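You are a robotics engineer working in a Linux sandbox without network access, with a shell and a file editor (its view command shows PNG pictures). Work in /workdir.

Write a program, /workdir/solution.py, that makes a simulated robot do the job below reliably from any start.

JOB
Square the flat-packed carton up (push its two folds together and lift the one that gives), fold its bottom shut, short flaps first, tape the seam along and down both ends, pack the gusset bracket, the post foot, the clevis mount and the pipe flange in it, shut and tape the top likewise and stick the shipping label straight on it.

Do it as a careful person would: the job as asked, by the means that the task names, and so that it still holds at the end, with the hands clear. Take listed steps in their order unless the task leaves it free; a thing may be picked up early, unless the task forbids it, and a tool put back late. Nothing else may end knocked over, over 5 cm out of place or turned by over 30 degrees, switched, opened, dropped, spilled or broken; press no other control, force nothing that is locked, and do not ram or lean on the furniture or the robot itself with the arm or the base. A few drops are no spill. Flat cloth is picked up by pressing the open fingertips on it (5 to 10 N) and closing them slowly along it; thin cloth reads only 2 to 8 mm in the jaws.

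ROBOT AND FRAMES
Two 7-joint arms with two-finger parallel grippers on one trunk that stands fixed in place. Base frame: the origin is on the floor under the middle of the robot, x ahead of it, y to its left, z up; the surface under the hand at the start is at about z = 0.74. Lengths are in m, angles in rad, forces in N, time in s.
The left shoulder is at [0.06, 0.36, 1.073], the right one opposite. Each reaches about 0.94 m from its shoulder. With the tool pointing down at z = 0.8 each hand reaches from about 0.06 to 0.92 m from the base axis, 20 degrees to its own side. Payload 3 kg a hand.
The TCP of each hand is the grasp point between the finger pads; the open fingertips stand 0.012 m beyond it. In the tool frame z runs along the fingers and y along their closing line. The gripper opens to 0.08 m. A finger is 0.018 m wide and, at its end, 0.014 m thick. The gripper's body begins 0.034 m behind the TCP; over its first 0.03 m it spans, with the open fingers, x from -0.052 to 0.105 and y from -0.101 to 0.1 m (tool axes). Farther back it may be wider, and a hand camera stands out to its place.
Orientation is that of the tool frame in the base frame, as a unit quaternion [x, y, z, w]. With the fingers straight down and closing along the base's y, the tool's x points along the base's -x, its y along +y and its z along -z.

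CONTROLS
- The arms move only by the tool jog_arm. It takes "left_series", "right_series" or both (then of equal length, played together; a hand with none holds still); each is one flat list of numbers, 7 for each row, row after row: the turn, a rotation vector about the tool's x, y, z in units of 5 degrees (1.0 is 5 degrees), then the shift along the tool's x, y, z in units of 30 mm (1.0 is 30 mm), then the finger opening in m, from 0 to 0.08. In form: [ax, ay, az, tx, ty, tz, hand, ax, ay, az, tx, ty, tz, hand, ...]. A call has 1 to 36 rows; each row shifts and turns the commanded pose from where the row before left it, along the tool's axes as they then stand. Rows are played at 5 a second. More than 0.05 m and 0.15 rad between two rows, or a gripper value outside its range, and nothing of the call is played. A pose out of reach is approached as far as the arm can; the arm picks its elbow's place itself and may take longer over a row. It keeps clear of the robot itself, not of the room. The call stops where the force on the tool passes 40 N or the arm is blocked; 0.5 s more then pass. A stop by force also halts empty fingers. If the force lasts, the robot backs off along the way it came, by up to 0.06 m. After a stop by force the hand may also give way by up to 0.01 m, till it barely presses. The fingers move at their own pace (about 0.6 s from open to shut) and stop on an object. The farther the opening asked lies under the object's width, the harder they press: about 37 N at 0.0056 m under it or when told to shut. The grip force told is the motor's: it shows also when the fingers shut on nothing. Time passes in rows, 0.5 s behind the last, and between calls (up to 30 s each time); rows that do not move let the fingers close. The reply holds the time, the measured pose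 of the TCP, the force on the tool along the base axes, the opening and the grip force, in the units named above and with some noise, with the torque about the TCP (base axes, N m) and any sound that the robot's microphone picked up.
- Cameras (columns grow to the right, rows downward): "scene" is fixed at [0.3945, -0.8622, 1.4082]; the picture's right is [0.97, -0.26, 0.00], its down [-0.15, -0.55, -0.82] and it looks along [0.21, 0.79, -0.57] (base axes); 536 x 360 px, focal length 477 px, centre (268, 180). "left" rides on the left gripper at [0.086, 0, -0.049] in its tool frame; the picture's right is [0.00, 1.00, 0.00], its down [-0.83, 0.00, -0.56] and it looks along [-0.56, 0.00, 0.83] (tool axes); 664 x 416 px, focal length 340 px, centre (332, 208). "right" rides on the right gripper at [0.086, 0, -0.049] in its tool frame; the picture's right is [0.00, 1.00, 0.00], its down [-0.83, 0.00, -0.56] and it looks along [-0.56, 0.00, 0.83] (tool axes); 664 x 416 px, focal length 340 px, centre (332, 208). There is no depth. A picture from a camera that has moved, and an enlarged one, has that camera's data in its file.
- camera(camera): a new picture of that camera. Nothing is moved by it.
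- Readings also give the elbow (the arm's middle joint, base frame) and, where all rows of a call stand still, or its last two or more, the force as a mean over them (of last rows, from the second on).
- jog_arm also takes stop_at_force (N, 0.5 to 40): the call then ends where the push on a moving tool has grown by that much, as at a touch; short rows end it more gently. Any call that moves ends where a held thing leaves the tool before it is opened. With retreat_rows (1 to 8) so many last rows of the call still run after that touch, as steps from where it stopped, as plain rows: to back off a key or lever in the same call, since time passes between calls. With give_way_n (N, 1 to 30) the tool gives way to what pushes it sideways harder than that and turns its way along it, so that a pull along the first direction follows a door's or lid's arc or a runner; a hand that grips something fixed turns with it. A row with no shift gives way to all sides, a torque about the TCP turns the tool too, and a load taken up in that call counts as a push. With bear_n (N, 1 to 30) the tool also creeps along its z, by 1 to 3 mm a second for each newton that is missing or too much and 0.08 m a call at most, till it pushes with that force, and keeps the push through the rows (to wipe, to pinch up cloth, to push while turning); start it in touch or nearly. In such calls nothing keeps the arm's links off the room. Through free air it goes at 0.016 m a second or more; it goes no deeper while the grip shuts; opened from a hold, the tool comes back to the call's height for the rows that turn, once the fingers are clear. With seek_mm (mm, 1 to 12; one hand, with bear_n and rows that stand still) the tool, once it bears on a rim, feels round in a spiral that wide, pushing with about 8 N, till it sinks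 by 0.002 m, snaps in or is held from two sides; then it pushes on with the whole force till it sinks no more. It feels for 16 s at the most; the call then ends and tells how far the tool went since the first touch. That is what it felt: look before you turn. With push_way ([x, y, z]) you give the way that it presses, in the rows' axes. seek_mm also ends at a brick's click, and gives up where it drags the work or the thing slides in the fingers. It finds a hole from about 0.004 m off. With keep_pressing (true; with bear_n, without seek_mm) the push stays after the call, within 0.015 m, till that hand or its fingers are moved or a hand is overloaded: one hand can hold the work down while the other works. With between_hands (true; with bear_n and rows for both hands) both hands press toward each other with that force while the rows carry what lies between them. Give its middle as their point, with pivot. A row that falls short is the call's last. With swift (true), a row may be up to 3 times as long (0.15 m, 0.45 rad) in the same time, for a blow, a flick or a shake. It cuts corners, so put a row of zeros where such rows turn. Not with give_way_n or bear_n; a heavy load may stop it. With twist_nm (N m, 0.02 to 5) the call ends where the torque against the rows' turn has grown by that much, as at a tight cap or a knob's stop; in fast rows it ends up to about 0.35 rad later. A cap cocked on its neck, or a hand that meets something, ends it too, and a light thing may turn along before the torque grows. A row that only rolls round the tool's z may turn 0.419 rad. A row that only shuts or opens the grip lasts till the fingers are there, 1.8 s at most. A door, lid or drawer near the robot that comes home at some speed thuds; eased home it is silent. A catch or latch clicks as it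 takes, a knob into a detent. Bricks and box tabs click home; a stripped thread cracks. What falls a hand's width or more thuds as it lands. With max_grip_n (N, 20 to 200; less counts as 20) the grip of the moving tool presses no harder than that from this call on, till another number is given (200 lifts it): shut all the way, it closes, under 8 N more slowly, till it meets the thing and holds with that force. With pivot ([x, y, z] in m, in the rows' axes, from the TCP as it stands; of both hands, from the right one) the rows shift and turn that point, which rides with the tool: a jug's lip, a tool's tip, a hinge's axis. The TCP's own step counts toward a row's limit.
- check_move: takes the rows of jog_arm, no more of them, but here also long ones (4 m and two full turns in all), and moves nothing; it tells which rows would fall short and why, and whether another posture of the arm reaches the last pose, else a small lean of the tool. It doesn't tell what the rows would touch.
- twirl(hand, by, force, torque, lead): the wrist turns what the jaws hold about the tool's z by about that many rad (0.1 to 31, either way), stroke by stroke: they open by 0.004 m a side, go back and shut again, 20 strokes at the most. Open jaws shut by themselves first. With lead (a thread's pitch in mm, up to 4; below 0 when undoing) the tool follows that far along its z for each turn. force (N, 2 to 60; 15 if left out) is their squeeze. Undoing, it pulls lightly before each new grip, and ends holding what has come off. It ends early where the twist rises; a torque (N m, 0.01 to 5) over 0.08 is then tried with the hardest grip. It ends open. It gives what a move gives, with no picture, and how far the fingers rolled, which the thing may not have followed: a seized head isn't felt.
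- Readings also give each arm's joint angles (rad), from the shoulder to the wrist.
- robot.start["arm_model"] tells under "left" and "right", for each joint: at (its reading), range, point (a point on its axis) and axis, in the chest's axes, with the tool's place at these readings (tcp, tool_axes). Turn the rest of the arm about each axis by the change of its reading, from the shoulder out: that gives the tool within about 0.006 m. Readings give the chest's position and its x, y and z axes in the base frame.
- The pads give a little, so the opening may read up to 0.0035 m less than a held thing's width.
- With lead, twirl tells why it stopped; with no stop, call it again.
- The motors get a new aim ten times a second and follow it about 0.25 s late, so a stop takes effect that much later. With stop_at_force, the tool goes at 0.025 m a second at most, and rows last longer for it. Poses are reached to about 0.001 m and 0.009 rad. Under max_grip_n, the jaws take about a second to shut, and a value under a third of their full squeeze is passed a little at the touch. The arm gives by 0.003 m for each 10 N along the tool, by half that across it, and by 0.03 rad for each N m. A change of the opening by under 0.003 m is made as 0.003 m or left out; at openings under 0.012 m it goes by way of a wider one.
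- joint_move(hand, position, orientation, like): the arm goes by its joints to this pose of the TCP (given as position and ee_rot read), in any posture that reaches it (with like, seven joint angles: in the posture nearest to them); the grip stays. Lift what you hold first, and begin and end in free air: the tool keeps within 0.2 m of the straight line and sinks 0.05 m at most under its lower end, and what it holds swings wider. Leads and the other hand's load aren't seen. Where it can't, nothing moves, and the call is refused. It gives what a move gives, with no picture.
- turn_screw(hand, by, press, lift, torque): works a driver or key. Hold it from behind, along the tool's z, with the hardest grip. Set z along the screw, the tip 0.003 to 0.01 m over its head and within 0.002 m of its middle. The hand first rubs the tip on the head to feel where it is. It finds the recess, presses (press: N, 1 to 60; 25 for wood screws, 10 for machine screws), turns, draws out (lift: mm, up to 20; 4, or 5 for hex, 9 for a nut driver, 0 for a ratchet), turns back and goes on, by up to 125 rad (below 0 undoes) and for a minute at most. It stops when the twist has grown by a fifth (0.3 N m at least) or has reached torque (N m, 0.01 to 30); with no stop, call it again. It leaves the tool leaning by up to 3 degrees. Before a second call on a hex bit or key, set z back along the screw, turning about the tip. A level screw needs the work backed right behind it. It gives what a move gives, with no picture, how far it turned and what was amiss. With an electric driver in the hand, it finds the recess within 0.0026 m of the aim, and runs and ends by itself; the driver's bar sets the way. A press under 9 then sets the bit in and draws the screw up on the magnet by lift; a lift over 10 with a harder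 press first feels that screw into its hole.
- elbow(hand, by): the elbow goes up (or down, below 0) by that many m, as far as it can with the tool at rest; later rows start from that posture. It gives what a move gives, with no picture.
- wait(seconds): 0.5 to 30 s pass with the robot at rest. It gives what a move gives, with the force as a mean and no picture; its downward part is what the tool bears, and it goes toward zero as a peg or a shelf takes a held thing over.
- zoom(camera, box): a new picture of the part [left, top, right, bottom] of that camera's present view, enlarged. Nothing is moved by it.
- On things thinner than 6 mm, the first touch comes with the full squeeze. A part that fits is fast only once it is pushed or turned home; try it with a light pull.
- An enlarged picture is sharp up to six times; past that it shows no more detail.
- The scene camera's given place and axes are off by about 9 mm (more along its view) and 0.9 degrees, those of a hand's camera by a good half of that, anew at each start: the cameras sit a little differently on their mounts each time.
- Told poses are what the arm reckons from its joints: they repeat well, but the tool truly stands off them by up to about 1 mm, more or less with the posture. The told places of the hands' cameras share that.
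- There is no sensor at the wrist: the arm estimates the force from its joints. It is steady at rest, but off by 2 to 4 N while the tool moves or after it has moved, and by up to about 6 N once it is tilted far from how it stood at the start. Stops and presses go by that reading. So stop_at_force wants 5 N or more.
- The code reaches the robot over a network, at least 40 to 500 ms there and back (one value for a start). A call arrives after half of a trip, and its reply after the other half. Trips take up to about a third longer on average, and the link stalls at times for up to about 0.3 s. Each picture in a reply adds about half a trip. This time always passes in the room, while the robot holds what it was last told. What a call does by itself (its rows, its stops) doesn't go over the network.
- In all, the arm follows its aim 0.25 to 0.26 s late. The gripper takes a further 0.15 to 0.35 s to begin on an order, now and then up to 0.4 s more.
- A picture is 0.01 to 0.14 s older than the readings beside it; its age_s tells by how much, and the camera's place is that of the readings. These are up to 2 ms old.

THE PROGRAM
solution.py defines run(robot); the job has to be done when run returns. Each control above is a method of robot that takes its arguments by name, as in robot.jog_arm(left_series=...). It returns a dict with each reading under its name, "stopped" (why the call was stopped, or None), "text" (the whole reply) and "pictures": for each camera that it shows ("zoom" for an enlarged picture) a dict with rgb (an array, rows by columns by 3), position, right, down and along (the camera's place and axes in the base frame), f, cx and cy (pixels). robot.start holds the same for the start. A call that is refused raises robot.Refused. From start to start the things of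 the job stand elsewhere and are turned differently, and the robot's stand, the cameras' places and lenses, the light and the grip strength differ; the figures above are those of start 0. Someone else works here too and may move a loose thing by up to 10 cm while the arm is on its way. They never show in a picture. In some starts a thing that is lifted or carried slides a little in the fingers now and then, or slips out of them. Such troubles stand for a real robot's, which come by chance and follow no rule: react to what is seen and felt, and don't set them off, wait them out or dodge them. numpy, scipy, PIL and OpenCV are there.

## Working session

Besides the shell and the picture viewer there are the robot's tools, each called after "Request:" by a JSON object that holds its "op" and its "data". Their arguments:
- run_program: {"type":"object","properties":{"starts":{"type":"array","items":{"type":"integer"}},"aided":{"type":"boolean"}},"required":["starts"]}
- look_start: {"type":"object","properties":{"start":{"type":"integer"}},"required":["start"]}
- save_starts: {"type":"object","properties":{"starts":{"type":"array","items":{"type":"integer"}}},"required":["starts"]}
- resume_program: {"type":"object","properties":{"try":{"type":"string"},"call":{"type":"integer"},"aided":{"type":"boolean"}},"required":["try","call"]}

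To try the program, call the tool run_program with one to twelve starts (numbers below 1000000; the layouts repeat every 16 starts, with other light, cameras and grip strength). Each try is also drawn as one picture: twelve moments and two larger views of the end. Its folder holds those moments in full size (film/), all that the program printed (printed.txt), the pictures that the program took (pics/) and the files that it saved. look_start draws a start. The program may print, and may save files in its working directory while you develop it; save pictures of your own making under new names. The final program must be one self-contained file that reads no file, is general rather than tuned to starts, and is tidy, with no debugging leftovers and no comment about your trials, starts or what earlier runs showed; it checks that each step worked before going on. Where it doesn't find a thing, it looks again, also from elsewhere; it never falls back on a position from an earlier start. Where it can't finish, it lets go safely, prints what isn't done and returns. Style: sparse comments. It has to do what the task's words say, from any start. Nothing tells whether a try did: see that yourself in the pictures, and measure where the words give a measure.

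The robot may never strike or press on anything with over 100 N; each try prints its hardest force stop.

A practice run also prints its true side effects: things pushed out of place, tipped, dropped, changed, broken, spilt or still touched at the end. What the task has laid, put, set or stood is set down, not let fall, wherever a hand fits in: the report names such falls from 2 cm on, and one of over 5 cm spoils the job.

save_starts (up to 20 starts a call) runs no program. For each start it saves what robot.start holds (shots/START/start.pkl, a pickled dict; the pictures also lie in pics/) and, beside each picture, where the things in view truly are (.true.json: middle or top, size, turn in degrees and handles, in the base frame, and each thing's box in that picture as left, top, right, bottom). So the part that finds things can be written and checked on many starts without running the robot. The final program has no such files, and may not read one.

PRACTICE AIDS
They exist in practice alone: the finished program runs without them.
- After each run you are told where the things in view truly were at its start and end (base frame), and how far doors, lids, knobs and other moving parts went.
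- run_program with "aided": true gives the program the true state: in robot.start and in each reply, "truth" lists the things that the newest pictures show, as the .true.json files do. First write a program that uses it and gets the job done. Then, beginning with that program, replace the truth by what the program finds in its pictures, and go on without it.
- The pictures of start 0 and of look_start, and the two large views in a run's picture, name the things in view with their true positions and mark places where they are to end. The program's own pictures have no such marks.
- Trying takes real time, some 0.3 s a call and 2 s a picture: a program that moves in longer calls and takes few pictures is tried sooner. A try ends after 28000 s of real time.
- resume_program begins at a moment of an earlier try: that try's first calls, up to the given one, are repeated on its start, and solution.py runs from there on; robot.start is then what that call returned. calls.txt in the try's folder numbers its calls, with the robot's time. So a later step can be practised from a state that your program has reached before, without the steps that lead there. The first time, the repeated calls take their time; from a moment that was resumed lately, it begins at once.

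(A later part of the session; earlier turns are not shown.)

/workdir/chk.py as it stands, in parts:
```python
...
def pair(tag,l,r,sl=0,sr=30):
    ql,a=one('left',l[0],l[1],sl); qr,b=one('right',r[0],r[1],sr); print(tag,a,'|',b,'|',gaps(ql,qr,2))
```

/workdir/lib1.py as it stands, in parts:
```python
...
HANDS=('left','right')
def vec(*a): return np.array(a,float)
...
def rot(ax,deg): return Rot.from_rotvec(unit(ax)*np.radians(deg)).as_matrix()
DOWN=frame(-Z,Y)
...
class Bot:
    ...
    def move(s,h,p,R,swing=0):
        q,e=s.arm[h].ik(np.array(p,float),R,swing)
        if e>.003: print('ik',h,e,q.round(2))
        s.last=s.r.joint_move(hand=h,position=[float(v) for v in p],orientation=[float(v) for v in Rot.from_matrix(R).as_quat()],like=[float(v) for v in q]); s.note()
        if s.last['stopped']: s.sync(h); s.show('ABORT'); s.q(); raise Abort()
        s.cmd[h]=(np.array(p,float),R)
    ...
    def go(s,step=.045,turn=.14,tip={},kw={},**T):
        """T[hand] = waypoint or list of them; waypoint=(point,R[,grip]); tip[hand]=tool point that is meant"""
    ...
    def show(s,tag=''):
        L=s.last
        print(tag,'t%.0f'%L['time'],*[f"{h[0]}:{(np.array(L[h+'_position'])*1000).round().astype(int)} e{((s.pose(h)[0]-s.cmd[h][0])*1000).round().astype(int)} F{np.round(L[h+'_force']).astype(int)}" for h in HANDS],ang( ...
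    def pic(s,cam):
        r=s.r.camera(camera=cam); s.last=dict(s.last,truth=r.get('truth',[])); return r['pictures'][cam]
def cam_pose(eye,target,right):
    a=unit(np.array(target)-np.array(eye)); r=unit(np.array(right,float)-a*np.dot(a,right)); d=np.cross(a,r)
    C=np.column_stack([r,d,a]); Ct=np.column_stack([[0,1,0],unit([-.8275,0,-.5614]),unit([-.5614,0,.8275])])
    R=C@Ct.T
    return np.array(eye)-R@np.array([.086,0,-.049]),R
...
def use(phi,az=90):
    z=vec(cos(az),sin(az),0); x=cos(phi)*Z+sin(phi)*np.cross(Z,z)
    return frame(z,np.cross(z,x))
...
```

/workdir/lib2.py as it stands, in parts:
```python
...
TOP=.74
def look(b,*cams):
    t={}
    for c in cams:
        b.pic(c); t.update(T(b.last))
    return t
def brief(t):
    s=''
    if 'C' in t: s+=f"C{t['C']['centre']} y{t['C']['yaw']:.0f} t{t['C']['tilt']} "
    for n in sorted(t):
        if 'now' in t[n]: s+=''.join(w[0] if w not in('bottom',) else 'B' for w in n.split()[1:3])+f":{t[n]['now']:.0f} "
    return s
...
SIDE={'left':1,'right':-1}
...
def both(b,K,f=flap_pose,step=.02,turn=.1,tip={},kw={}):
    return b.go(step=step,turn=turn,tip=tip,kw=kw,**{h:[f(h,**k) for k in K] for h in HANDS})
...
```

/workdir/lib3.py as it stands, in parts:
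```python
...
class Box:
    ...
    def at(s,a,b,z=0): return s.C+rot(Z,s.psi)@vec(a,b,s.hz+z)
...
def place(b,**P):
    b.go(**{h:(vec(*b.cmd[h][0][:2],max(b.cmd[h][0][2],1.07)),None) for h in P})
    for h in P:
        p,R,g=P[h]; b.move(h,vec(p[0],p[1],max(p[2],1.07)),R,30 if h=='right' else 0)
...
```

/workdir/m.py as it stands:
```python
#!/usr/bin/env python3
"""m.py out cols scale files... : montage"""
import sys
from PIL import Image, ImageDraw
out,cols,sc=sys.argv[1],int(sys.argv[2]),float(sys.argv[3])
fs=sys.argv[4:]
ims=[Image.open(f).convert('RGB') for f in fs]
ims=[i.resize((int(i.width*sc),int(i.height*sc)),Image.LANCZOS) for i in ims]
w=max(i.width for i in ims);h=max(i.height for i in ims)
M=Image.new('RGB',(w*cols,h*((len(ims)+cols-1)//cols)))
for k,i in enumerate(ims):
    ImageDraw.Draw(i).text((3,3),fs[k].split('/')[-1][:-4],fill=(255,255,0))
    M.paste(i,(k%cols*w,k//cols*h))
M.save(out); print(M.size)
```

```bash
cd /workdir && for f in tmp/e9.py tmp/e10.py tmp/e11.py tmp/e12.py tmp/e15.py chk.py last.sh vt.py; do echo "#### $f"; cat $f; done; ls runs | tail -12; cat shots/10/pics/*scene*.true.json | head -c 5000
```

```text
#### tmp/e9.py
def main(robot):
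    b=Bot(robot); look(b,'scene')
    open_up(b,(.64,-.07),0,(.425,-.165),50)
    t=look(b,'scene','right'); print(brief(t))
    f=t['C back bottom flap']; e2=vec(*f['pivot'])-f['centre']; e2[2]=0
    C0=vec(.6,-.18,0)
    stand(b,vec(*f['centre']),unit(e2),C0,-30,38)
    b.move('right',(.55,-.38,1.1),yawed(-30),20)
    t=look(b,'scene','right'); print(brief(t))
    shear(b,*state(t),C0,-30)
    t=look(b,'scene','right'); C,psi,th=state(t); print(C,psi,th)
    x=Box(C,psi,.917)
    short_flaps(b,x)
    t=look(b,'scene','right'); C,psi,th=state(t); print(C,psi,th)
    x=Box(C,psi,.917)
    long_flaps(b,x)
    t=look(b,'scene','right'); C,psi,th=state(t); print(C,psi,th)
    x=Box(C,psi,.917)
    b.go(right=((.55,-.45,1.1),None))
    hold(b,x)
    look(b,'scene','left')
#### tmp/e10.py
def main(robot):
    b=Bot(robot); look(b,'scene')
    C0=vec(.6,-.18,0)
    t=look(b,'scene','right'); print(brief(t))
    shear(b,*state(t),C0,-30)
    t=look(b,'scene','right'); C,psi,th=state(t); print(C,psi,th)
    x=Box(C,psi,.917)
    spread(b,x)
    short_flaps(b,x)
    t=look(b,'scene','right'); C,psi,th=state(t); print(C,psi,th)
    x=Box(C,psi,.917)
    long_flaps(b,x)
    t=look(b,'scene','right'); C,psi,th=state(t); print(C,psi,th)
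    x=Box(C,psi,.917)
    b.go(right=((.55,-.45,1.1),None))
    hold(b,x)
    look(b,'scene','left')
#### tmp/e11.py
def main(robot):
    b=Bot(robot); x=Box((.6,-.1814,0),-29,.917); az=x.psi+90
    G=rot(Z,5); g=vec(.664,-.573,.769)+G@[-.06,-.017,0]; tip={'right':vec(-.205,-.038,0)}
    b.move('right',g+.25*Z,G@DOWN,10)
    b.go(right=(g+.06*Z,G@DOWN,.05)); b.go(right=(g,G@DOWN),step=.02); b.go(right=[(g,G@DOWN,0.)]*3); print(b.last['right_opening'],b.last['right_finger_force'])
    b.go(right=(g+.3*Z,G@DOWN),step=.03)
    b.go(right=(x.at(.17,0,.07),use(-25,az)),turn=.1,tip=tip); b.show('up'); b.q(); b.pic('scene')
    def mv(e,z,phi,step=.006,**k):
        b.go(right=(x.at(e,0,z),use(phi,az)),tip=tip,step=step,turn=.07,**k)
        p,R=b.pose('right'); M=rot(Z,x.psi).T; print(e,z,phi,'at',(M@(p+R@tip['right']-x.at(0,0))).round(4),'F',(M@b.force('right')).round(1),'M',(M@b.last['right_moment']).round(2),'FL',(M@b.force('left')).round(1),b.last['right_opening'],[n for n in T(b.last) if 'tape' in n])
    mv(.135,-.05,-25,.02)
    for e in (.125,.12,.116,.112,.108): mv(e,-.05,-25,.002)
    b.pic('scene'); b.pic('left')
    mv(.108,-.02,-25,.004); mv(.108,0,-25,.004)
    mv(.106,.006,-15,.002); mv(.1,.008,0,.002); b.pic('left'); b.pic('scene')
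    mv(.07,.008,5,.004); mv(.04,.008,5,.004); b.pic('left'); b.pic('scene')
    print(b.last['truth'])
#### tmp/e12.py
def main(robot):
    b=Bot(robot); x=Box((.6,-.1814,0),-29,.917); az=x.psi+90; tip={'right':vec(-.205,-.038,0)}; b.grip['right']=0
    def mv(e,z,phi,step=.006,**k):
        b.go(right=(x.at(e,0,z),use(phi,az)),tip=tip,step=step,turn=.07,**k)
        p,R=b.pose('right'); M=rot(Z,x.psi).T; print(e,z,phi,'at',((M@(p+R@tip['right']-x.at(0,0)))*1000).round(1),'F',(M@b.force('right')).round(1),'M',(M@b.last['right_moment']).round(2)[1],b.last['right_opening'])
    L=lambda gap:x.tips(90,90,.024,t=40,gap=gap,g=.08)
    mv(-.112,.011,25,.003); mv(-.124,.009,40,.003); mv(-.128,0,55,.003); mv(-.126,-.012,60,.003); mv(-.119,-.014,62,.002); mv(-.113,-.016,64,.002); mv(-.113,-.055,64,.004); b.pic('scene')
    for e,z,phi in ((-.122,-.057,60),(-.126,-.067,50),(-.129,-.077,40),(-.132,-.082,30),(-.136,-.082,20),(-.142,-.082,10),(-.15,-.082,10),(-.16,-.082,10),(-.18,-.07,10)):
        mv(e,z,phi,.003)
        if 'snap' in b.last['text']: break
    b.go(right=(b.cmd['right'][0]+x.at(-.05,0,.02)-x.at(0,0),None),step=.01); mv(-.2,.08,10,.02)
    b.go(right=(x.at(0,-.3,.06),use(0,az)),tip=tip)
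    pads(b,.02,left=[L(.14)])
    for eye,to in ((x.at(-.27,.08,.1),x.at(-.1,0,-.02)),(x.at(.0,.1,.27),x.at(0,0,0))):
        p,R=cam_pose(eye,to,rot(Z,x.psi+90)@X); b.move('left',p,R); b.pic('left')
    b.move('left',(.5,.2,1.1),DOWN)
    G=rot(Z,5); g=vec(.664,-.573,.769)+G@[-.06,-.017,0]
    b.go(right=(g+.3*Z,G@DOWN),turn=.1); b.go(right=(g+.03*Z,None),step=.03); b.go(right=(g-.005*Z,None),step=.005,kw=dict(stop_at_force=6)); b.go(right=[(None,None,.05)]*3); b.go(right=(g+.3*Z,None,.08))
    p,R=cam_pose(x.at(.22,-.1,.1),x.at(.1,0,-.02),rot(Z,x.psi-150)@X); b.move('right',p,R,20); b.pic('right')
    print(brief(look(b,'scene')))
#### tmp/e15.py
def main(robot):
    b=Bot(robot); x=Box((.6,-.1814,0),-29,.917); az=x.psi+90; tip={'right':vec(-.205,-.038,0)}; b.grip['right']=0
    def mv(e,z,phi,step=.006,**k):
        b.go(right=(x.at(e,0,z),use(phi,az)),tip=tip,step=step,turn=.07,**k)
        p,R=b.pose('right'); M=rot(Z,x.psi).T; print(e,z,phi,'at',((M@(p+R@tip['right']-x.at(0,0)))*1000).round(0),'F',(M@b.force('right')).round(1),'M',(M@b.last['right_moment']).round(2)[1],b.last['right_opening'],ang(b.last)[:30])
    L=lambda gap:x.tips(90,90,.024,t=40,gap=gap,g=.08)
    for e,z,phi in ((-.115,-.055,56),(-.116,-.055,48),(-.118,-.055,40),(-.121,-.055,32),(-.124,-.055,24),(-.128,-.055,16),(-.135,-.06,30),(-.124,-.085,52),(-.127,-.09,46),(-.128,-.1,48)):
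        mv(e,z,phi,.003)
        if 'snap' in b.last['text']: break
    pads(b,.02,left=[L(.1)])
    p,R=cam_pose(x.at(-.17,.2,.02),x.at(-.13,0,-.04),rot(Z,x.psi)@X); b.move('left',p,R)
    def see(): zoom_at(robot,'left',b.pic('left'),x.at(-.14,0,-.03),.16)
    see()
    for e,z,phi in ((-.146,-.08,50),(-.17,-.08,40)):
        mv(e,z,phi,.004); see()
#### chk.py
import sys; sys.path.insert(0,'/workdir')
exec(open('/workdir/lib1.py').read()); exec(open('/workdir/lib2.py').read())
ARM={h:Arm(MODEL[h],vec(0,0,1.073)) for h in HANDS}
def segs(h,q):
    x,R,P,A=ARM[h].fk(np.array(q)); fl=x-R[:,2]*.103
    return dict(upper=(P[1],P[3]),fore=(P[3],P[5]),wr=(P[5],P[6]),l7=(P[6],fl),hand=(x-R[:,2]*.07-R[:,1]*.07,x-R[:,2]*.07+R[:,1]*.07),cam=(x-R[:,2]*.06,x-R[:,2]*.06+R[:,0]*.09))
def dist(a,b):
    t=np.linspace(0,1,25)[:,None]; p=a[0]+(a[1]-a[0])*t; q=b[0]+(b[1]-b[0])*t
    return np.linalg.norm(p[:,None]-q[None],axis=2).min()
def gaps(ql,qr,n=3):
    a,b=segs('left',ql),segs('right',qr); w=dict(upper=.075,fore=.075,wr=.06,l7=.055,hand=.032,cam=.02)
    d=sorted((dist(a[i],b[j])-w[i]-w[j],i,j) for i in a for j in b)
    return ' '.join('%s-%s:%d'%(i,j,x*1000) for x,i,j in d[:n])
def one(h,p,R,sw):
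    q,e=ARM[h].ik(np.array(p),R,sw); a=ARM[h]; m=np.minimum(q-a.lim[:,0],a.lim[:,1]-q); P=a.fk(q)[2]
    return q,'%s e%d q4=%.2f j%d:%.2f el(%.2f,%.2f)'%(h[0],e*1000,q[3],np.argmin(m)+1,m.min(),P[3][1],P[3][2])
def pair(tag,l,r,sl=0,sr=30):
    ql,a=one('left',l[0],l[1],sl); qr,b=one('right',r[0],r[1],sr); print(tag,a,'|',b,'|',gaps(ql,qr,2))
#### last.sh
#!/bin/bash
# last.sh pattern cols scale [n] : montage of the newest run's pictures
d=$(ls -d /workdir/runs/* | tail -1); [ -n "$RUN" ] && d=$(ls -d /workdir/runs/$RUN* | tail -1)
cd $d/pics; /workdir/m.py /workdir/tmp/a.png $2 $3 $(ls *.png | grep -E "$1" | grep -v ^000 | tail -${4:-40})
#### vt.py
import json,numpy as np,cv2
from PIL import Image
from lib0 import *
def load(f):
    f=f[:-4] if f.endswith('.png') else f
    d={k:np.array(v) if isinstance(v,list) else v for k,v in json.load(open(f+'.json')).items()}; d['rgb']=np.array(Image.open(f+'.png').convert('RGB')); return d
def ortho(pic,o,u,v,ur,vr,res,grid=.01):
    """plane o+a*u+b*v; image right=u, up=v"""
    a=np.arange(ur[0],ur[1],res); b=np.arange(vr[1],vr[0],-res); A,B=np.meshgrid(a,b)
    P=np.array(o)+A[...,None]*np.array(u)+B[...,None]*np.array(v); uv=(proj(pic,P)-.5).astype('f4')
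    im=cv2.remap(pic['rgb'],uv[...,0],uv[...,1],cv2.INTER_CUBIC)
    if grid:
        ov=im.copy()
        for x in np.arange(np.ceil(ur[0]/grid),ur[1]/grid):
            c=int(round((x*grid-ur[0])/res)); cv2.line(ov,(c,0),(c,im.shape[0]),(0,255,255) if x%5==0 else (0,0,0),1)
        for y in np.arange(np.ceil(vr[0]/grid),vr[1]/grid):
            c=int(round((vr[1]-y*grid)/res)); cv2.line(ov,(0,c),(im.shape[1],c),(0,255,255) if y%5==0 else (0,0,0),1)
        im=cv2.addWeighted(im,.75,ov,.25,0)
        for x in np.arange(np.ceil(ur[0]/grid/5),ur[1]/grid/5): cv2.putText(im,'%d'%round(x*grid*5000),(int((x*grid*5-ur[0])/res)+2,12),0,.4,(255,0,0))
        for y in np.arange(np.ceil(vr[0]/grid/5),vr[1]/grid/5): cv2.putText(im,'%d'%round(y*grid*5000),(2,int((vr[1]-y*grid*5)/res)-2),0,.4,(255,0,0))
    return im
def save(f,im): Image.fromarray(im).save('/workdir/tmp/'+f+'.png')
023_start10
024_start10
025_start10
026_start10
027_start10
028_start10
029_start10
030_start10
031_start10
032_start10
033_start10
034_start10
{"time_s": 0.0, "things": [{"name": "flat-packed carton", "centre": [0.64, -0.175, 0.742], "size": [0.21, 0.101, 0.004], "yaw": -90.0, "tilt": 0, "foot_top_z": [0.74, 0.743]}, {"name": "gusset bracket", "centre": [0.517, 0.029, 0.759], "size": [0.06, 0.048, 0.038], "yaw": -105.0, "tilt": 0, "foot_top_z": [0.74, 0.778], "box": [160, 185, 184, 213]}, {"name": "flat-packed carton inside", "top": [0.595, -0.175, 0.818], "size": [0.198, 0.138], "yaw": -90.0}, {"name": "post foot", "centre": [0.511, 0.21, 0.759], "size": [0.07, 0.05, 0.038], "yaw": -106.0, "tilt": 0, "foot_top_z": [0.74, 0.778], "box": [129, 160, 151, 179]}, {"name": "clevis mount", "centre": [0.642, 0.018, 0.759], "size": [0.064, 0.044, 0.038], "yaw": -134.0, "tilt": 0, "foot_top_z": [0.74, 0.778], "box":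 [203, 175, 221, 195]}, {"name": "pipe flange", "centre": [0.655, 0.166, 0.758], "size": [0.054, 0.054, 0.036], "yaw": 30.0, "tilt": 0, "foot_top_z": [0.74, 0.776], "box": [180, 146, 198, 163]}, {"name": "shipping label", "centre": [0.75, 0.06, 0.815], "size": [0.076, 0.114, 0.0], "yaw": -90.0, "tilt": 0, "foot_top_z": [0.814, 0.816], "box": [210, 142, 232, 159]}, {"name": "flat-packed carton back wall", "centre": [0.64, -0.325, 0.751], "moves": "turns", "axis": [-1.0, 0.0, 0.0], "pivot": [0.64, -0.43, 0.749], "now": 178.0, "shut_open": [90.0, 0.0], "box": [247, 225, 332, 301]}, {"name": "flat-packed carton back bottom flap", "centre": [0.551, -0.325, 0.751], "handles": [[0.521, -0.359, 0.751]], "moves": "turns", "axis": [0.0, -1.0, 0.0], "pivot": [0.589, -0.325, 0.751], "now": 0.0, "shut_open": [90.0, 0.0], "box": [224, 245, 300, 318]}, {"name": "flat-packed carton back top flap", "centre": [0.729, -0.325, 0.751], "handles": [[0.759, -0.325, 0.751]], "moves": "turns", "axis": [0.0, 1.0, 0.0], "pivot": [0.691, -0.325, 0.751], "now": 0.0, "shut_open": [90.0, 0.0], "box": [279, 213, 353, 277]}, {"name": "flat-packed carton front bottom flap", "centre": [0.551, -0.175, 0.742], "handles": [[0.521, -0.141, 0.742]], "moves": "turns", "axis": [0.0, 1.0, 0.0], "pivot": [0.589, -0.175, 0.742], "now": 0.0, "shut_open": [90.0, 0.0], "box": [192, 225, 247, 277]}, {"name": "flat-packed carton left wall", "centre": [0.64, -0.145, 0.748], "moves": "turns", "axis": [-1.0, 0.0, 0.0], "pivot": [0.64, -0.22, 0.749], "now": 2.0, "shut_open": [90.0, 0.0], "box": [215, 195, 276, 243]}, {"name": "flat-packed carton left bottom flap", "centre": [0.555, -0.145, 0.748], "handles": [[0.525, -0.169, 0.749]], "moves": "turns", "axis": [0.0, -1.0, 0.03], "pivot": [0.593, -0.145, 0.748], "now": 0.0, "shut_open":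 [90.0, 0.0], "box": [193, 211, 248, 258]}, {"name": "small crate", "centre": [0.71, 0.33, 0.777], "size": [0.3, 0.2, 0.075], "yaw": 1.0, "tilt": 0, "foot_top_z": [0.74, 0.815], "box": [167, 76, 203, 149]}, {"name": "flat-packed carton front top flap", "centre": [0.729, -0.175, 0.742], "handles": [[0.759, -0.175, 0.742]], "moves": "turns", "axis": [0.0, -1.0, 0.0], "pivot": [0.691, -0.175, 0.742], "now": 0.0, "shut_open": [90.0, 0.0], "box": [265, 184, 298, 226]}, {"name": "red tape gun", "centre": [0.664, -0.573, 0.769], "size": [0.307, 0.125, 0.058], "yaw": 5.0, "tilt": 0, "foot_top_z": [0.74, 0.798], "handles": [[0.572, -0.598, 0.769]], "box": [334, 283, 432, 360]}]}
```

```bash
cd /workdir && ./m.py tmp/a.png 2 1.3 shots/10/pics/*scene.png shots/10/pics/*left.png shots/10/pics/*right.png runs/034_start10/film/$(ls runs/034_start10/film | tail -1); ls runs/034_start10 runs/034_start10/film; cat tmp/map.py; ls tmp
```

```text
(1726, 1080)
runs/034_start10:
calls.txt
film
film.png
pics
printed.txt
solution.py

runs/034_start10/film:
00_210s.png
01_210s.png
02_210s.png
03_210s.png
04_210s.png
05_210s.png
06_222s.png
07_222s.png
08_222s.png
09_222s.png
10_225s.png
11_225s.png
import json,glob,numpy as np,cv2
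ims=[]
for s in range(16):
    T={}
    for f in glob.glob(f'shots/{s}/pics/*.true.json'):
        for t in json.load(open(f))['things']: T[(t['name'],tuple(t.get('centre',[0])))]=t
    im=np.full((270,400,3),255,np.uint8); S=280
    P=lambda x,y:(int((0.55-y)*S),int((1.2-x)*S))
    def box(c,sz,yaw,col):
        a=np.radians(yaw);u=np.array([np.cos(a),np.sin(a)]);v=np.array([-u[1],u[0]])
        q=[np.array(c[:2])+i*u*sz[0]/2+j*v*sz[1]/2 for i,j in((1,1),(1,-1),(-1,-1),(-1,1))]
        cv2.polylines(im,[np.array([P(*p) for p in q])],True,col,1)
    for x in np.arange(.3,1.2,.1): cv2.line(im,P(x,.55),P(x,-.9),(235,235,235)); cv2.putText(im,'%.1f'%x,P(x,.55),0,.3,(0,0,0))
    cv2.line(im,P(.3,0),P(1.2,0),(200,200,200))
    for (n,_),t in T.items():
        if n=='flat-packed carton':
            a=np.radians(t['yaw']);u=np.array([np.cos(a),np.sin(a)]);box(np.array(t['centre'][:2])+u*.075,(.36,.25),t['yaw'],(0,90,160))
        elif 'size' in t and 'centre' in t: box(t['centre'],t['size'],t['yaw'],(0,0,255) if 'gun' in n else (255,0,0) if 'crate' in n else (0,150,0) if 'label' in n else (0,0,0))
    cv2.putText(im,str(s),(180,15),0,.5,(0,0,0)); cv2.rectangle(im,(0,0),(399,269),(0,0,0)); ims.append(im)
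cv2.imwrite('tmp/a.png',np.vstack([np.hstack(ims[i:i+4]) for i in range(0,16,4)]))
a.png
b.png
c1.py
e1.py
e10.py
e11.py
e12.py
e13.py
e14.py
e15.py
e2.py
e3.py
e4.py
e5.py
e6.py
e7.py
e8.py
e9.py
g.py
k1.py
k2.py
map.py
mont.py
p.png
scene0.png
scene1.png
v1.py
```

View /workdir/tmp/a.png

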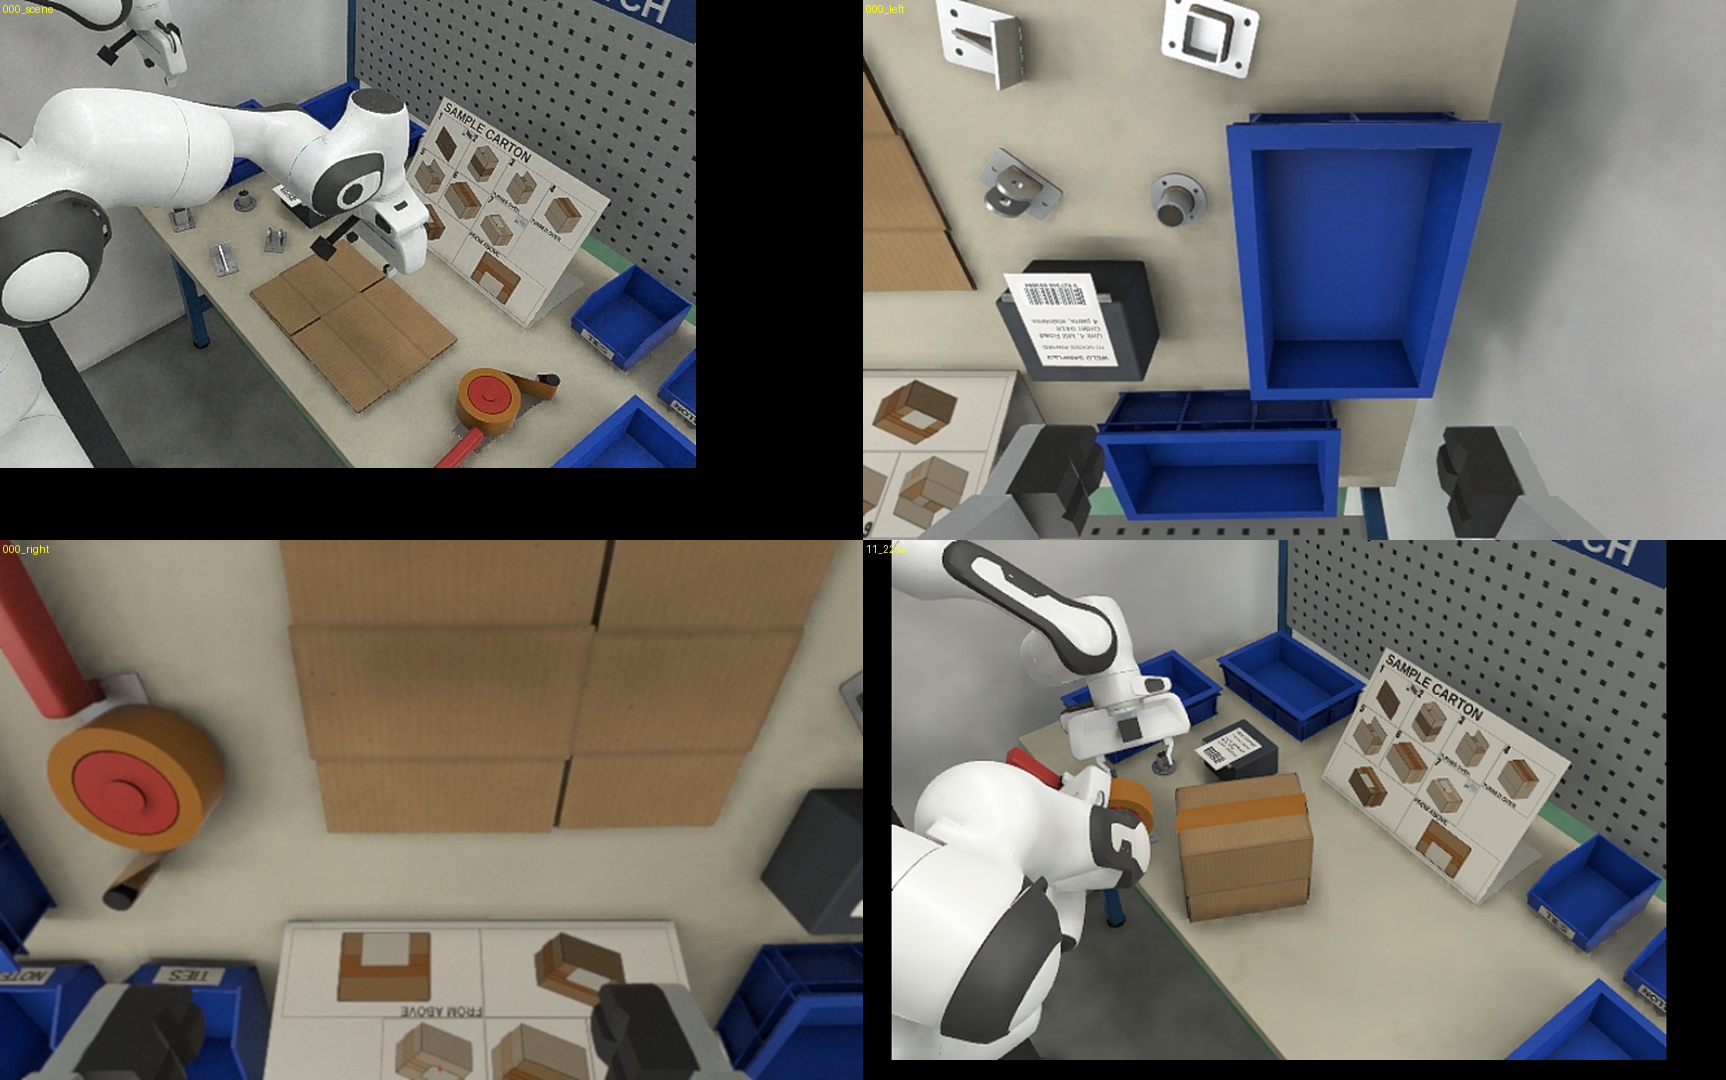

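```bash
cd /workdir && python3 tmp/map.py; tail -3 runs/034_start10/calls.txt | cut -c1-200; cat runs/034_start10/printed.txt | tail -12
```

```text
118 224.3 s jog_arm
119 224.5 s camera
120 224.8 s zoom
-0.115 -0.055 56 at [-116.    0.  -56.] F [-3.8 -6.7 -3.6] M 1.27 0.0222 C[0.565, -0.246, 0.866] y-28 t
-0.116 -0.055 48 at [-116.    1.  -55.] F [-2.8 -6.6 -4.5] M 1.16 0.0221 C[0.565, -0.246, 0.866] y-28 t
   > heard: snap
-0.118 -0.055 40 at [-118.    0.  -54.] F [-3.  -6.1 -5. ] M 1.13 0.0221 C[0.565, -0.246, 0.866] y-28 t
-0.146 -0.08 50 at [-143.    0.  -79.] F [ 1.5 -7.9 -2.9] M 0.48 0.0232 C[0.57, -0.249, 0.866] y-27 t9
-0.17 -0.08 40 at [-165.   -0.  -78.] F [ 1.5 -9.5 -3.7] M 0.45 0.0232 C[0.57, -0.249, 0.866] y-27 t9
```

View /workdir/tmp/a.png

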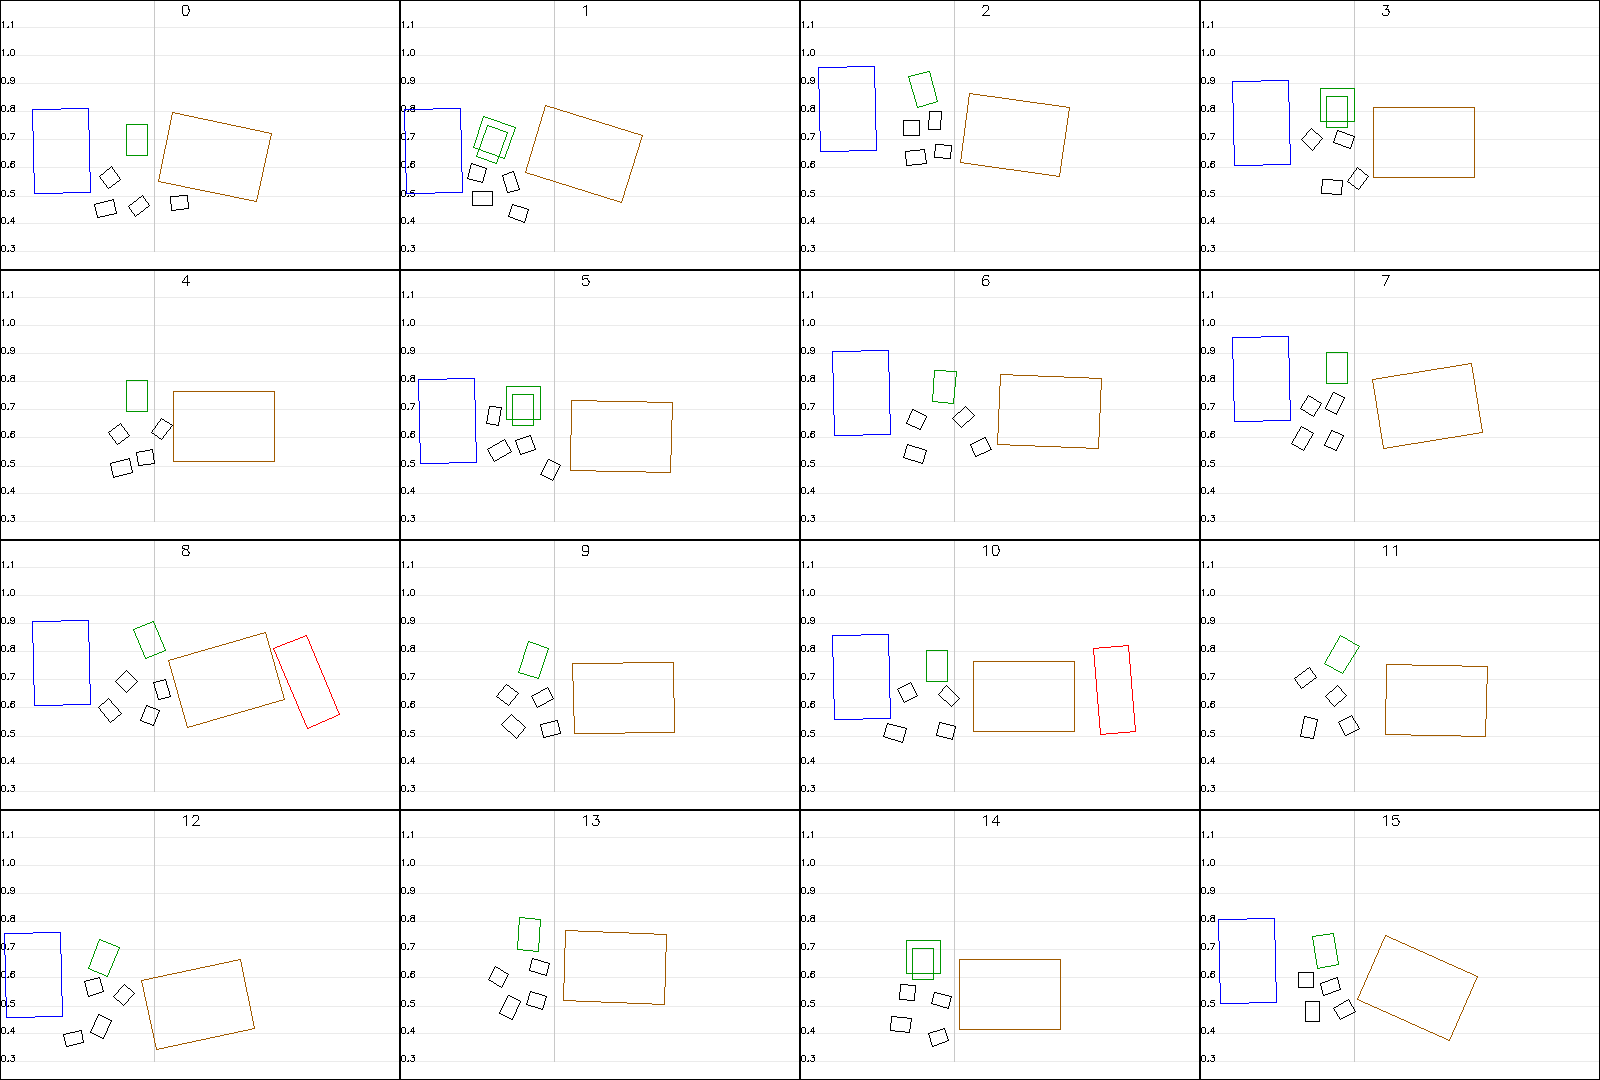

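```bash
cd /workdir && cat > tmp/c2.py <<'E'
exec(open('/workdir/chk.py').read()); exec(open('/workdir/lib3.py').read())
def sq(h,c,psi,rho,t):
    s=SIDE[h]; M=rot(Z,psi)@rot(Y,-rho); R=M@rot(Z,-90*s)@rot(Y,-t)@DOWN
    return vec(*c)+M@vec(0,s*.0785,0)-R@vec(-.009,0,.012),R
for cx in (.58,.66):
  for psi in (-30,-15,0):
    for rho,z in ((90,.89),(80,.89),(45,.88),(0,.83),(-45,.85),(-80,.89)):
        pair(f'{cx} {psi} {rho}',sq('left',(cx,-.18,z),psi,rho,48),sq('right',(cx,-.18,z),psi,rho,48),0,20)
E
python3 tmp/c2.py
```

```text
0.58 -30 90 l e0 q4=1.82 j7:0.05 el(0.23,1.25) | r e0 q4=2.77 j5:0.09 el(-0.46,1.33) | wr-wr:215 l7-wr:220
0.58 -30 80 l e39 q4=1.82 j7:0.00 el(0.23,1.26) | r e0 q4=2.76 j5:0.04 el(-0.46,1.34) | wr-wr:215 hand-wr:220
0.58 -30 45 l e0 q4=1.73 j7:0.42 el(0.22,1.26) | r e178 q4=2.59 j7:0.00 el(-0.45,1.36) | wr-hand:201 hand-hand:202
0.58 -30 0 l e0 q4=1.36 j2:0.80 el(0.21,1.20) | r e0 q4=2.37 j6:0.07 el(-0.51,1.26) | wr-wr:215 l7-wr:220
0.58 -30 -45 l e26 q4=0.58 j2:0.16 el(0.24,1.04) | r e0 q4=2.31 j4:0.73 el(-0.48,1.31) | wr-wr:215 wr-hand:220
0.58 -30 -80 l e74 q4=0.60 j2:0.07 el(0.26,1.03) | r e0 q4=2.13 j4:0.91 el(-0.50,1.28) | wr-wr:222 wr-hand:223
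0.58 -15 90 l e0 q4=2.01 j7:0.24 el(0.22,1.28) | r e0 q4=2.63 j4:0.41 el(-0.48,1.32) | wr-wr:215 l7-wr:220
0.58 -15 80 l e0 q4=1.99 j7:0.07 el(0.22,1.28) | r e0 q4=2.62 j4:0.41 el(-0.48,1.34) | wr-wr:215 l7-wr:220
0.58 -15 45 l e0 q4=1.87 j7:0.26 el(0.22,1.29) | r e76 q4=2.50 j7:0.00 el(-0.46,1.35) | wr-wr:215 hand-hand:215
0.58 -15 0 l e0 q4=1.65 j2:0.95 el(0.21,1.24) | r e0 q4=2.38 j4:0.66 el(-0.46,1.32) | wr-wr:215 l7-wr:220
0.58 -15 -45 l e0 q4=1.09 j2:0.64 el(0.22,1.15) | r e0 q4=2.09 j4:0.95 el(-0.48,1.29) | wr-wr:215 l7-wr:220
0.58 -15 -80 l e10 q4=0.47 j2:0.06 el(0.24,1.01) | r e0 q4=1.85 j2:0.94 el(-0.49,1.25) | wr-wr:217 l7-wr:222
0.58 0 90 l e31 q4=2.13 j5:0.00 el(0.21,1.29) | r e0 q4=2.47 j7:0.44 el(-0.49,1.31) | wr-wr:212 hand-wr:216
0.58 0 80 l e23 q4=2.10 j5:0.00 el(0.21,1.30) | r e0 q4=2.47 j7:0.26 el(-0.49,1.32) | wr-wr:214 hand-wr:218
0.58 0 45 l e0 q4=1.93 j7:0.00 el(0.21,1.30) | r e0 q4=2.41 j7:0.01 el(-0.47,1.34) | wr-wr:215 l7-wr:220
0.58 0 0 l e0 q4=1.83 j2:1.05 el(0.21,1.27) | r e0 q4=2.23 j4:0.81 el(-0.47,1.31) | wr-wr:215 l7-wr:220
0.58 0 -45 l e0 q4=1.52 j2:0.88 el(0.23,1.22) | r e0 q4=1.82 j2:0.97 el(-0.47,1.25) | wr-wr:215 l7-wr:220
0.58 0 -80 l e0 q4=1.26 j2:0.70 el(0.24,1.16) | r e0 q4=1.51 j2:0.78 el(-0.47,1.20) | wr-wr:215 l7-wr:220
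0.66 -30 90 l e27 q4=1.51 j7:0.00 el(0.23,1.20) | r e0 q4=2.53 j5:0.08 el(-0.45,1.31) | wr-wr:215 l7-wr:220
0.66 -30 80 l e80 q4=1.51 j7:0.00 el(0.23,1.21) | r e0 q4=2.51 j5:0.04 el(-0.45,1.33) | hand-hand:215 wr-wr:215
0.66 -30 45 l e0 q4=1.41 j7:0.59 el(0.22,1.21) | r e156 q4=2.33 j7:0.00 el(-0.44,1.34) | wr-hand:204 hand-hand:205
0.66 -30 0 l e0 q4=0.70 j2:0.43 el(0.22,1.08) | r e0 q4=2.24 j4:0.80 el(-0.44,1.31) | wr-wr:215 l7-wr:220
0.66 -30 -45 l e85 q4=0.59 j2:0.16 el(0.26,1.04) | r e0 q4=2.04 j4:1.00 el(-0.47,1.28) | wr-hand:216 wr-wr:219
0.66 -30 -80 l e135 q4=0.57 j2:0.08 el(0.26,1.03) | r e0 q4=1.84 j2:0.94 el(-0.49,1.24) | wr-hand:229 wr-wr:232
0.66 -15 90 l e0 q4=1.73 j7:0.13 el(0.22,1.24) | r e0 q4=2.39 j5:0.48 el(-0.47,1.30) | wr-wr:215 l7-wr:220
0.66 -15 80 l e18 q4=1.71 j7:0.00 el(0.22,1.24) | r e0 q4=2.38 j7:0.40 el(-0.47,1.31) | wr-wr:215 l7-wr:220
0.66 -15 45 l e0 q4=1.61 j7:0.45 el(0.21,1.25) | r e44 q4=2.25 j7:0.00 el(-0.45,1.32) | wr-wr:215 wr-hand:220
0.66 -15 0 l e0 q4=1.29 j2:0.75 el(0.22,1.18) | r e0 q4=2.13 j4:0.90 el(-0.45,1.29) | wr-wr:215 l7-wr:220
0.66 -15 -45 l e27 q4=0.58 j2:0.14 el(0.26,1.04) | r e0 q4=1.77 j2:0.94 el(-0.47,1.25) | wr-wr:220 wr-hand:225
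0.66 -15 -80 l e70 q4=0.61 j2:0.05 el(0.28,1.02) | r e0 q4=1.48 j2:0.76 el(-0.47,1.19) | wr-wr:233 wr-hand:235
0.66 0 90 l e0 q4=1.87 j5:0.01 el(0.21,1.26) | r e0 q4=2.22 j7:0.33 el(-0.48,1.29) | wr-wr:215 l7-wr:220
0.66 0 80 l e0 q4=1.84 j5:0.05 el(0.21,1.27) | r e0 q4=2.22 j7:0.15 el(-0.48,1.30) | wr-wr:215 l7-wr:220
0.66 0 45 l e0 q4=1.69 j7:0.21 el(0.20,1.26) | r e0 q4=2.16 j7:0.16 el(-0.46,1.31) | wr-wr:215 l7-wr:220
0.66 0 0 l e0 q4=1.56 j2:0.89 el(0.21,1.22) | r e0 q4=1.94 j2:1.03 el(-0.46,1.27) | wr-wr:215 l7-wr:220
0.66 0 -45 l e0 q4=1.07 j2:0.63 el(0.23,1.14) | r e0 q4=1.42 j2:0.78 el(-0.45,1.20) | wr-wr:215 l7-wr:220
0.66 0 -80 l e5 q4=0.47 j2:0.08 el(0.25,1.01) | r e0 q4=0.94 j2:0.50 el(-0.44,1.11) | wr-wr:217 l7-wr:222
```

```bash
cd /workdir && cat > tmp/c2.py <<'E'
exec(open('/workdir/chk.py').read()); exec(open('/workdir/lib3.py').read())
def sq(h,c,psi,rho,t):
    s=SIDE[h]; M=rot(Z,psi)@rot(Y,-rho); R=M@rot(Z,90*s)@rot(Y,t)@DOWN
    return vec(*c)+M@vec(0,s*.0785,0)-R@vec(.009,0,.012),R
print(sq('left',(.6,-.18,.8),0,0,70))
for cx in (.58,.66):
  for psi in (-30,-15,0):
    for rho,z in ((80,.89),(45,.88),(0,.83),(-45,.85),(-80,.89)):
        pair(f'{cx} {psi} {rho}',sq('left',(cx,-.18,z),psi,rho,70),sq('right',(cx,-.18,z),psi,rho,70),0,20)
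E
python3 tmp/c2.py
```

```text
(array([ 0.6       , -0.08714551,  0.79564701]), array([[-7.59437276e-17, -1.00000000e+00, -2.08653677e-16],
       [-3.42020143e-01,  2.22044605e-16, -9.39692621e-01],
       [ 9.39692621e-01,  0.00000000e+00, -3.42020143e-01]]))
0.58 -30 80 l e0 q4=1.56 j2:0.85 el(0.24,1.21) | r e0 q4=2.64 j4:0.40 el(-0.48,1.33) | cam-cam:196 cam-wr:233
0.58 -30 45 l e0 q4=1.51 j2:0.85 el(0.23,1.21) | r e0 q4=2.59 j4:0.44 el(-0.48,1.34) | cam-cam:196 cam-wr:233
0.58 -30 0 l e0 q4=1.23 j2:0.65 el(0.23,1.15) | r e0 q4=2.47 j4:0.57 el(-0.48,1.31) | cam-cam:196 cam-wr:233
0.58 -30 -45 l e0 q4=0.77 j7:0.30 el(0.23,1.07) | r e0 q4=2.40 j4:0.64 el(-0.49,1.30) | cam-cam:196 cam-wr:233
0.58 -30 -80 l e7 q4=0.47 j7:0.04 el(0.24,1.01) | r e0 q4=2.37 j7:0.30 el(-0.50,1.30) | cam-cam:197 cam-wr:232
0.58 -15 80 l e0 q4=1.84 j5:0.84 el(0.24,1.25) | r e0 q4=2.48 j4:0.56 el(-0.49,1.32) | cam-cam:196 cam-wr:233
0.58 -15 45 l e0 q4=1.79 j2:1.01 el(0.23,1.26) | r e0 q4=2.45 j4:0.59 el(-0.49,1.32) | cam-cam:196 cam-wr:233
0.58 -15 0 l e0 q4=1.60 j2:0.85 el(0.23,1.21) | r e0 q4=2.31 j4:0.72 el(-0.49,1.29) | cam-cam:196 cam-wr:233
0.58 -15 -45 l e0 q4=1.39 j7:0.50 el(0.23,1.18) | r e0 q4=2.20 j7:0.77 el(-0.50,1.28) | cam-cam:196 cam-wr:233
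0.58 -15 -80 l e40 q4=1.28 j7:0.00 el(0.24,1.16) | r e0 q4=2.13 j7:0.14 el(-0.50,1.28) | cam-cam:197 wr-cam:233
0.58 0 80 l e0 q4=2.03 j5:0.48 el(0.23,1.28) | r e0 q4=2.28 j4:0.75 el(-0.50,1.30) | cam-cam:196 cam-wr:233
0.58 0 45 l e0 q4=1.97 j5:0.67 el(0.23,1.29) | r e0 q4=2.26 j4:0.77 el(-0.49,1.30) | cam-cam:196 cam-wr:233
0.58 0 0 l e0 q4=1.84 j2:0.98 el(0.22,1.25) | r e0 q4=2.11 j4:0.93 el(-0.49,1.27) | cam-cam:196 cam-wr:233
0.58 0 -45 l e0 q4=1.73 j7:0.63 el(0.23,1.23) | r e0 q4=1.94 j7:0.65 el(-0.49,1.25) | cam-cam:196 cam-wr:233
0.58 0 -80 l e0 q4=1.67 j7:0.02 el(0.24,1.23) | r e0 q4=1.84 j7:0.03 el(-0.49,1.24) | cam-cam:196 cam-wr:233
0.66 -30 80 l e0 q4=1.15 j2:0.62 el(0.24,1.14) | r e0 q4=2.40 j5:0.63 el(-0.47,1.31) | cam-cam:196 cam-wr:233
0.66 -30 45 l e0 q4=1.06 j2:0.59 el(0.24,1.13) | r e0 q4=2.35 j4:0.69 el(-0.47,1.32) | cam-cam:196 cam-wr:233
0.66 -30 0 l e8 q4=0.47 j2:0.06 el(0.25,1.00) | r e0 q4=2.23 j4:0.80 el(-0.47,1.29) | cam-cam:195 wr-cam:231
0.66 -30 -45 l e49 q4=0.63 j7:0.00 el(0.28,1.01) | r e0 q4=2.16 j7:0.81 el(-0.48,1.28) | cam-cam:198 cam-hand:226
0.66 -30 -80 l e69 q4=0.54 j2:0.01 el(0.27,1.02) | r e0 q4=2.12 j7:0.19 el(-0.49,1.28) | cam-cam:204 cam-hand:226
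0.66 -15 80 l e0 q4=1.53 j2:0.83 el(0.24,1.21) | r e0 q4=2.23 j4:0.80 el(-0.48,1.29) | cam-cam:196 cam-wr:233
0.66 -15 45 l e0 q4=1.47 j2:0.83 el(0.23,1.21) | r e0 q4=2.20 j4:0.83 el(-0.48,1.30) | cam-cam:196 cam-wr:233
0.66 -15 0 l e0 q4=1.22 j2:0.64 el(0.23,1.15) | r e0 q4=2.06 j4:0.97 el(-0.48,1.26) | cam-cam:196 cam-wr:233
0.66 -15 -45 l e0 q4=0.83 j7:0.27 el(0.24,1.08) | r e0 q4=1.92 j7:0.65 el(-0.49,1.25) | cam-cam:196 cam-wr:233
0.66 -15 -80 l e10 q4=0.46 j7:0.00 el(0.25,1.01) | r e0 q4=1.84 j7:0.03 el(-0.49,1.24) | cam-cam:197 cam-wr:233
0.66 0 80 l e0 q4=1.76 j5:0.58 el(0.23,1.24) | r e0 q4=2.02 j2:1.01 el(-0.49,1.27) | cam-cam:196 cam-wr:233
0.66 0 45 l e0 q4=1.71 j5:0.81 el(0.23,1.25) | r e0 q4=2.00 j2:1.03 el(-0.48,1.27) | cam-cam:196 cam-wr:233
0.66 0 0 l e0 q4=1.55 j2:0.82 el(0.22,1.20) | r e0 q4=1.82 j2:0.89 el(-0.48,1.23) | cam-cam:196 cam-wr:233
0.66 0 -45 l e0 q4=1.39 j7:0.47 el(0.24,1.18) | r e0 q4=1.61 j7:0.53 el(-0.48,1.20) | cam-cam:196 cam-wr:233
0.66 0 -80 l e42 q4=1.31 j7:0.00 el(0.25,1.17) | r e27 q4=1.49 j7:0.00 el(-0.48,1.19) | cam-cam:197 wr-cam:233
```

```bash
cd /workdir && cat >> lib3.py <<'E'
EDGE={'left':(.009,0,.012),'right':(.009,0,.012)}
def clamp(h,c,psi,pitch,at,rho,gap,g=.06):
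    s=SIDE[h]; M=rot(Z,psi)@rot(Y,pitch)
    return c+M@vec(at[0],s*(B/2+.0035+gap),at[1]),M@rot(Y,-rho)@rot(Z,90*s)@rot(Y,70)@DOWN,g
def quarter(b,c0,psi0,c1,psi1,at,rho,first):
    k=dict(c=c0,psi=psi0,pitch=0,at=at,rho=rho)
    if first:
        P={h:clamp(h,gap=.03,**k) for h in ('right','left')}
        place(b,**P)
    both(b,[dict(k,gap=.02)],clamp,.03,.14,EDGE); b.show('by')
    both(b,[dict(k,gap=.004)],clamp,.006,tip=EDGE); b.show('near')
    both(b,[dict(k,gap=-.003)],clamp,.003,tip=EDGE); b.show('squeeze')
    k['gap']=-.003; up=lambda c:vec(c[0],c[1],TOP+.155)
    both(b,[dict(k,c=up(c0))]+[dict(k,c=up(c0+(c1-c0)*f),psi=psi0+(psi1-psi0)*f,pitch=90*f) for f in np.linspace(0,1,16)[1:]],clamp,.015,tip=EDGE); b.show('turned'); b.pic('scene')
    k.update(psi=psi1,pitch=90)
    both(b,[dict(k,c=c1+.01*Z)],clamp,.015,tip=EDGE); both(b,[dict(k,c=c1-.001*Z)],clamp,.004,tip=EDGE); b.show('down')
    both(b,[dict(k,c=c1,gap=.004),dict(k,c=c1,gap=.02)],clamp,.005,tip=EDGE); b.show('free'); b.pic('scene')
def flip(b,x,C,psi):
    mid=(x.psi+psi)/2+5
    quarter(b,x.C+(TOP+.089)*Z,x.psi,C+(TOP+.1085)*Z,mid,(0,.037),55,True)
    quarter(b,C+(TOP+.1085)*Z,mid,C+(TOP+.089)*Z,psi,(0,.05),80,False)
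    b.go(**{h:(b.cmd[h][0]+vec(0,.02*SIDE[h],.25),None) for h in HANDS})
E
cat > tmp/e16.py <<'E'
def main(robot):
    b=Bot(robot); x=Box((.605,-.181,0),-27,.917); az=x.psi+90; tip={'right':vec(-.205,-.038,0)}; b.grip['right']=0
    b.go(left=(b.cmd['left'][0]+.2*Z,None)); b.move('left',(.5,.2,1.1),DOWN)
    b.go(right=(x.at(-.19,0,.06),use(30,az)),tip=tip)
    b.go(right=(x.at(0,-.25,.08),use(0,az)),tip=tip)
    G=rot(Z,5); g=vec(.664,-.573,.769)+G@[-.06,-.017,0]
    b.go(right=(g+.3*Z,G@DOWN),turn=.1); b.go(right=(g+.03*Z,None),step=.03); b.go(right=(g-.005*Z,None),step=.005,kw=dict(stop_at_force=6)); b.show('gun'); b.go(right=[(None,None,.05)]*3); b.go(right=(g+.35*Z,None,.08))
    p,R=cam_pose(x.at(.2,-.12,.13),x.at(.1,0,-.02),rot(Z,x.psi-150)@X)
    try: b.move('right',p,R,20); b.pic('right')
    except robot.Refused as e: print(e)
    print(brief(look(b,'scene')))
    flip(b,x,vec(.6,-.18,0),-25)
    print(brief(look(b,'scene')))
E
cat lib1.py lib2.py lib3.py tmp/e16.py > solution.py
```

```text
(no output)
```

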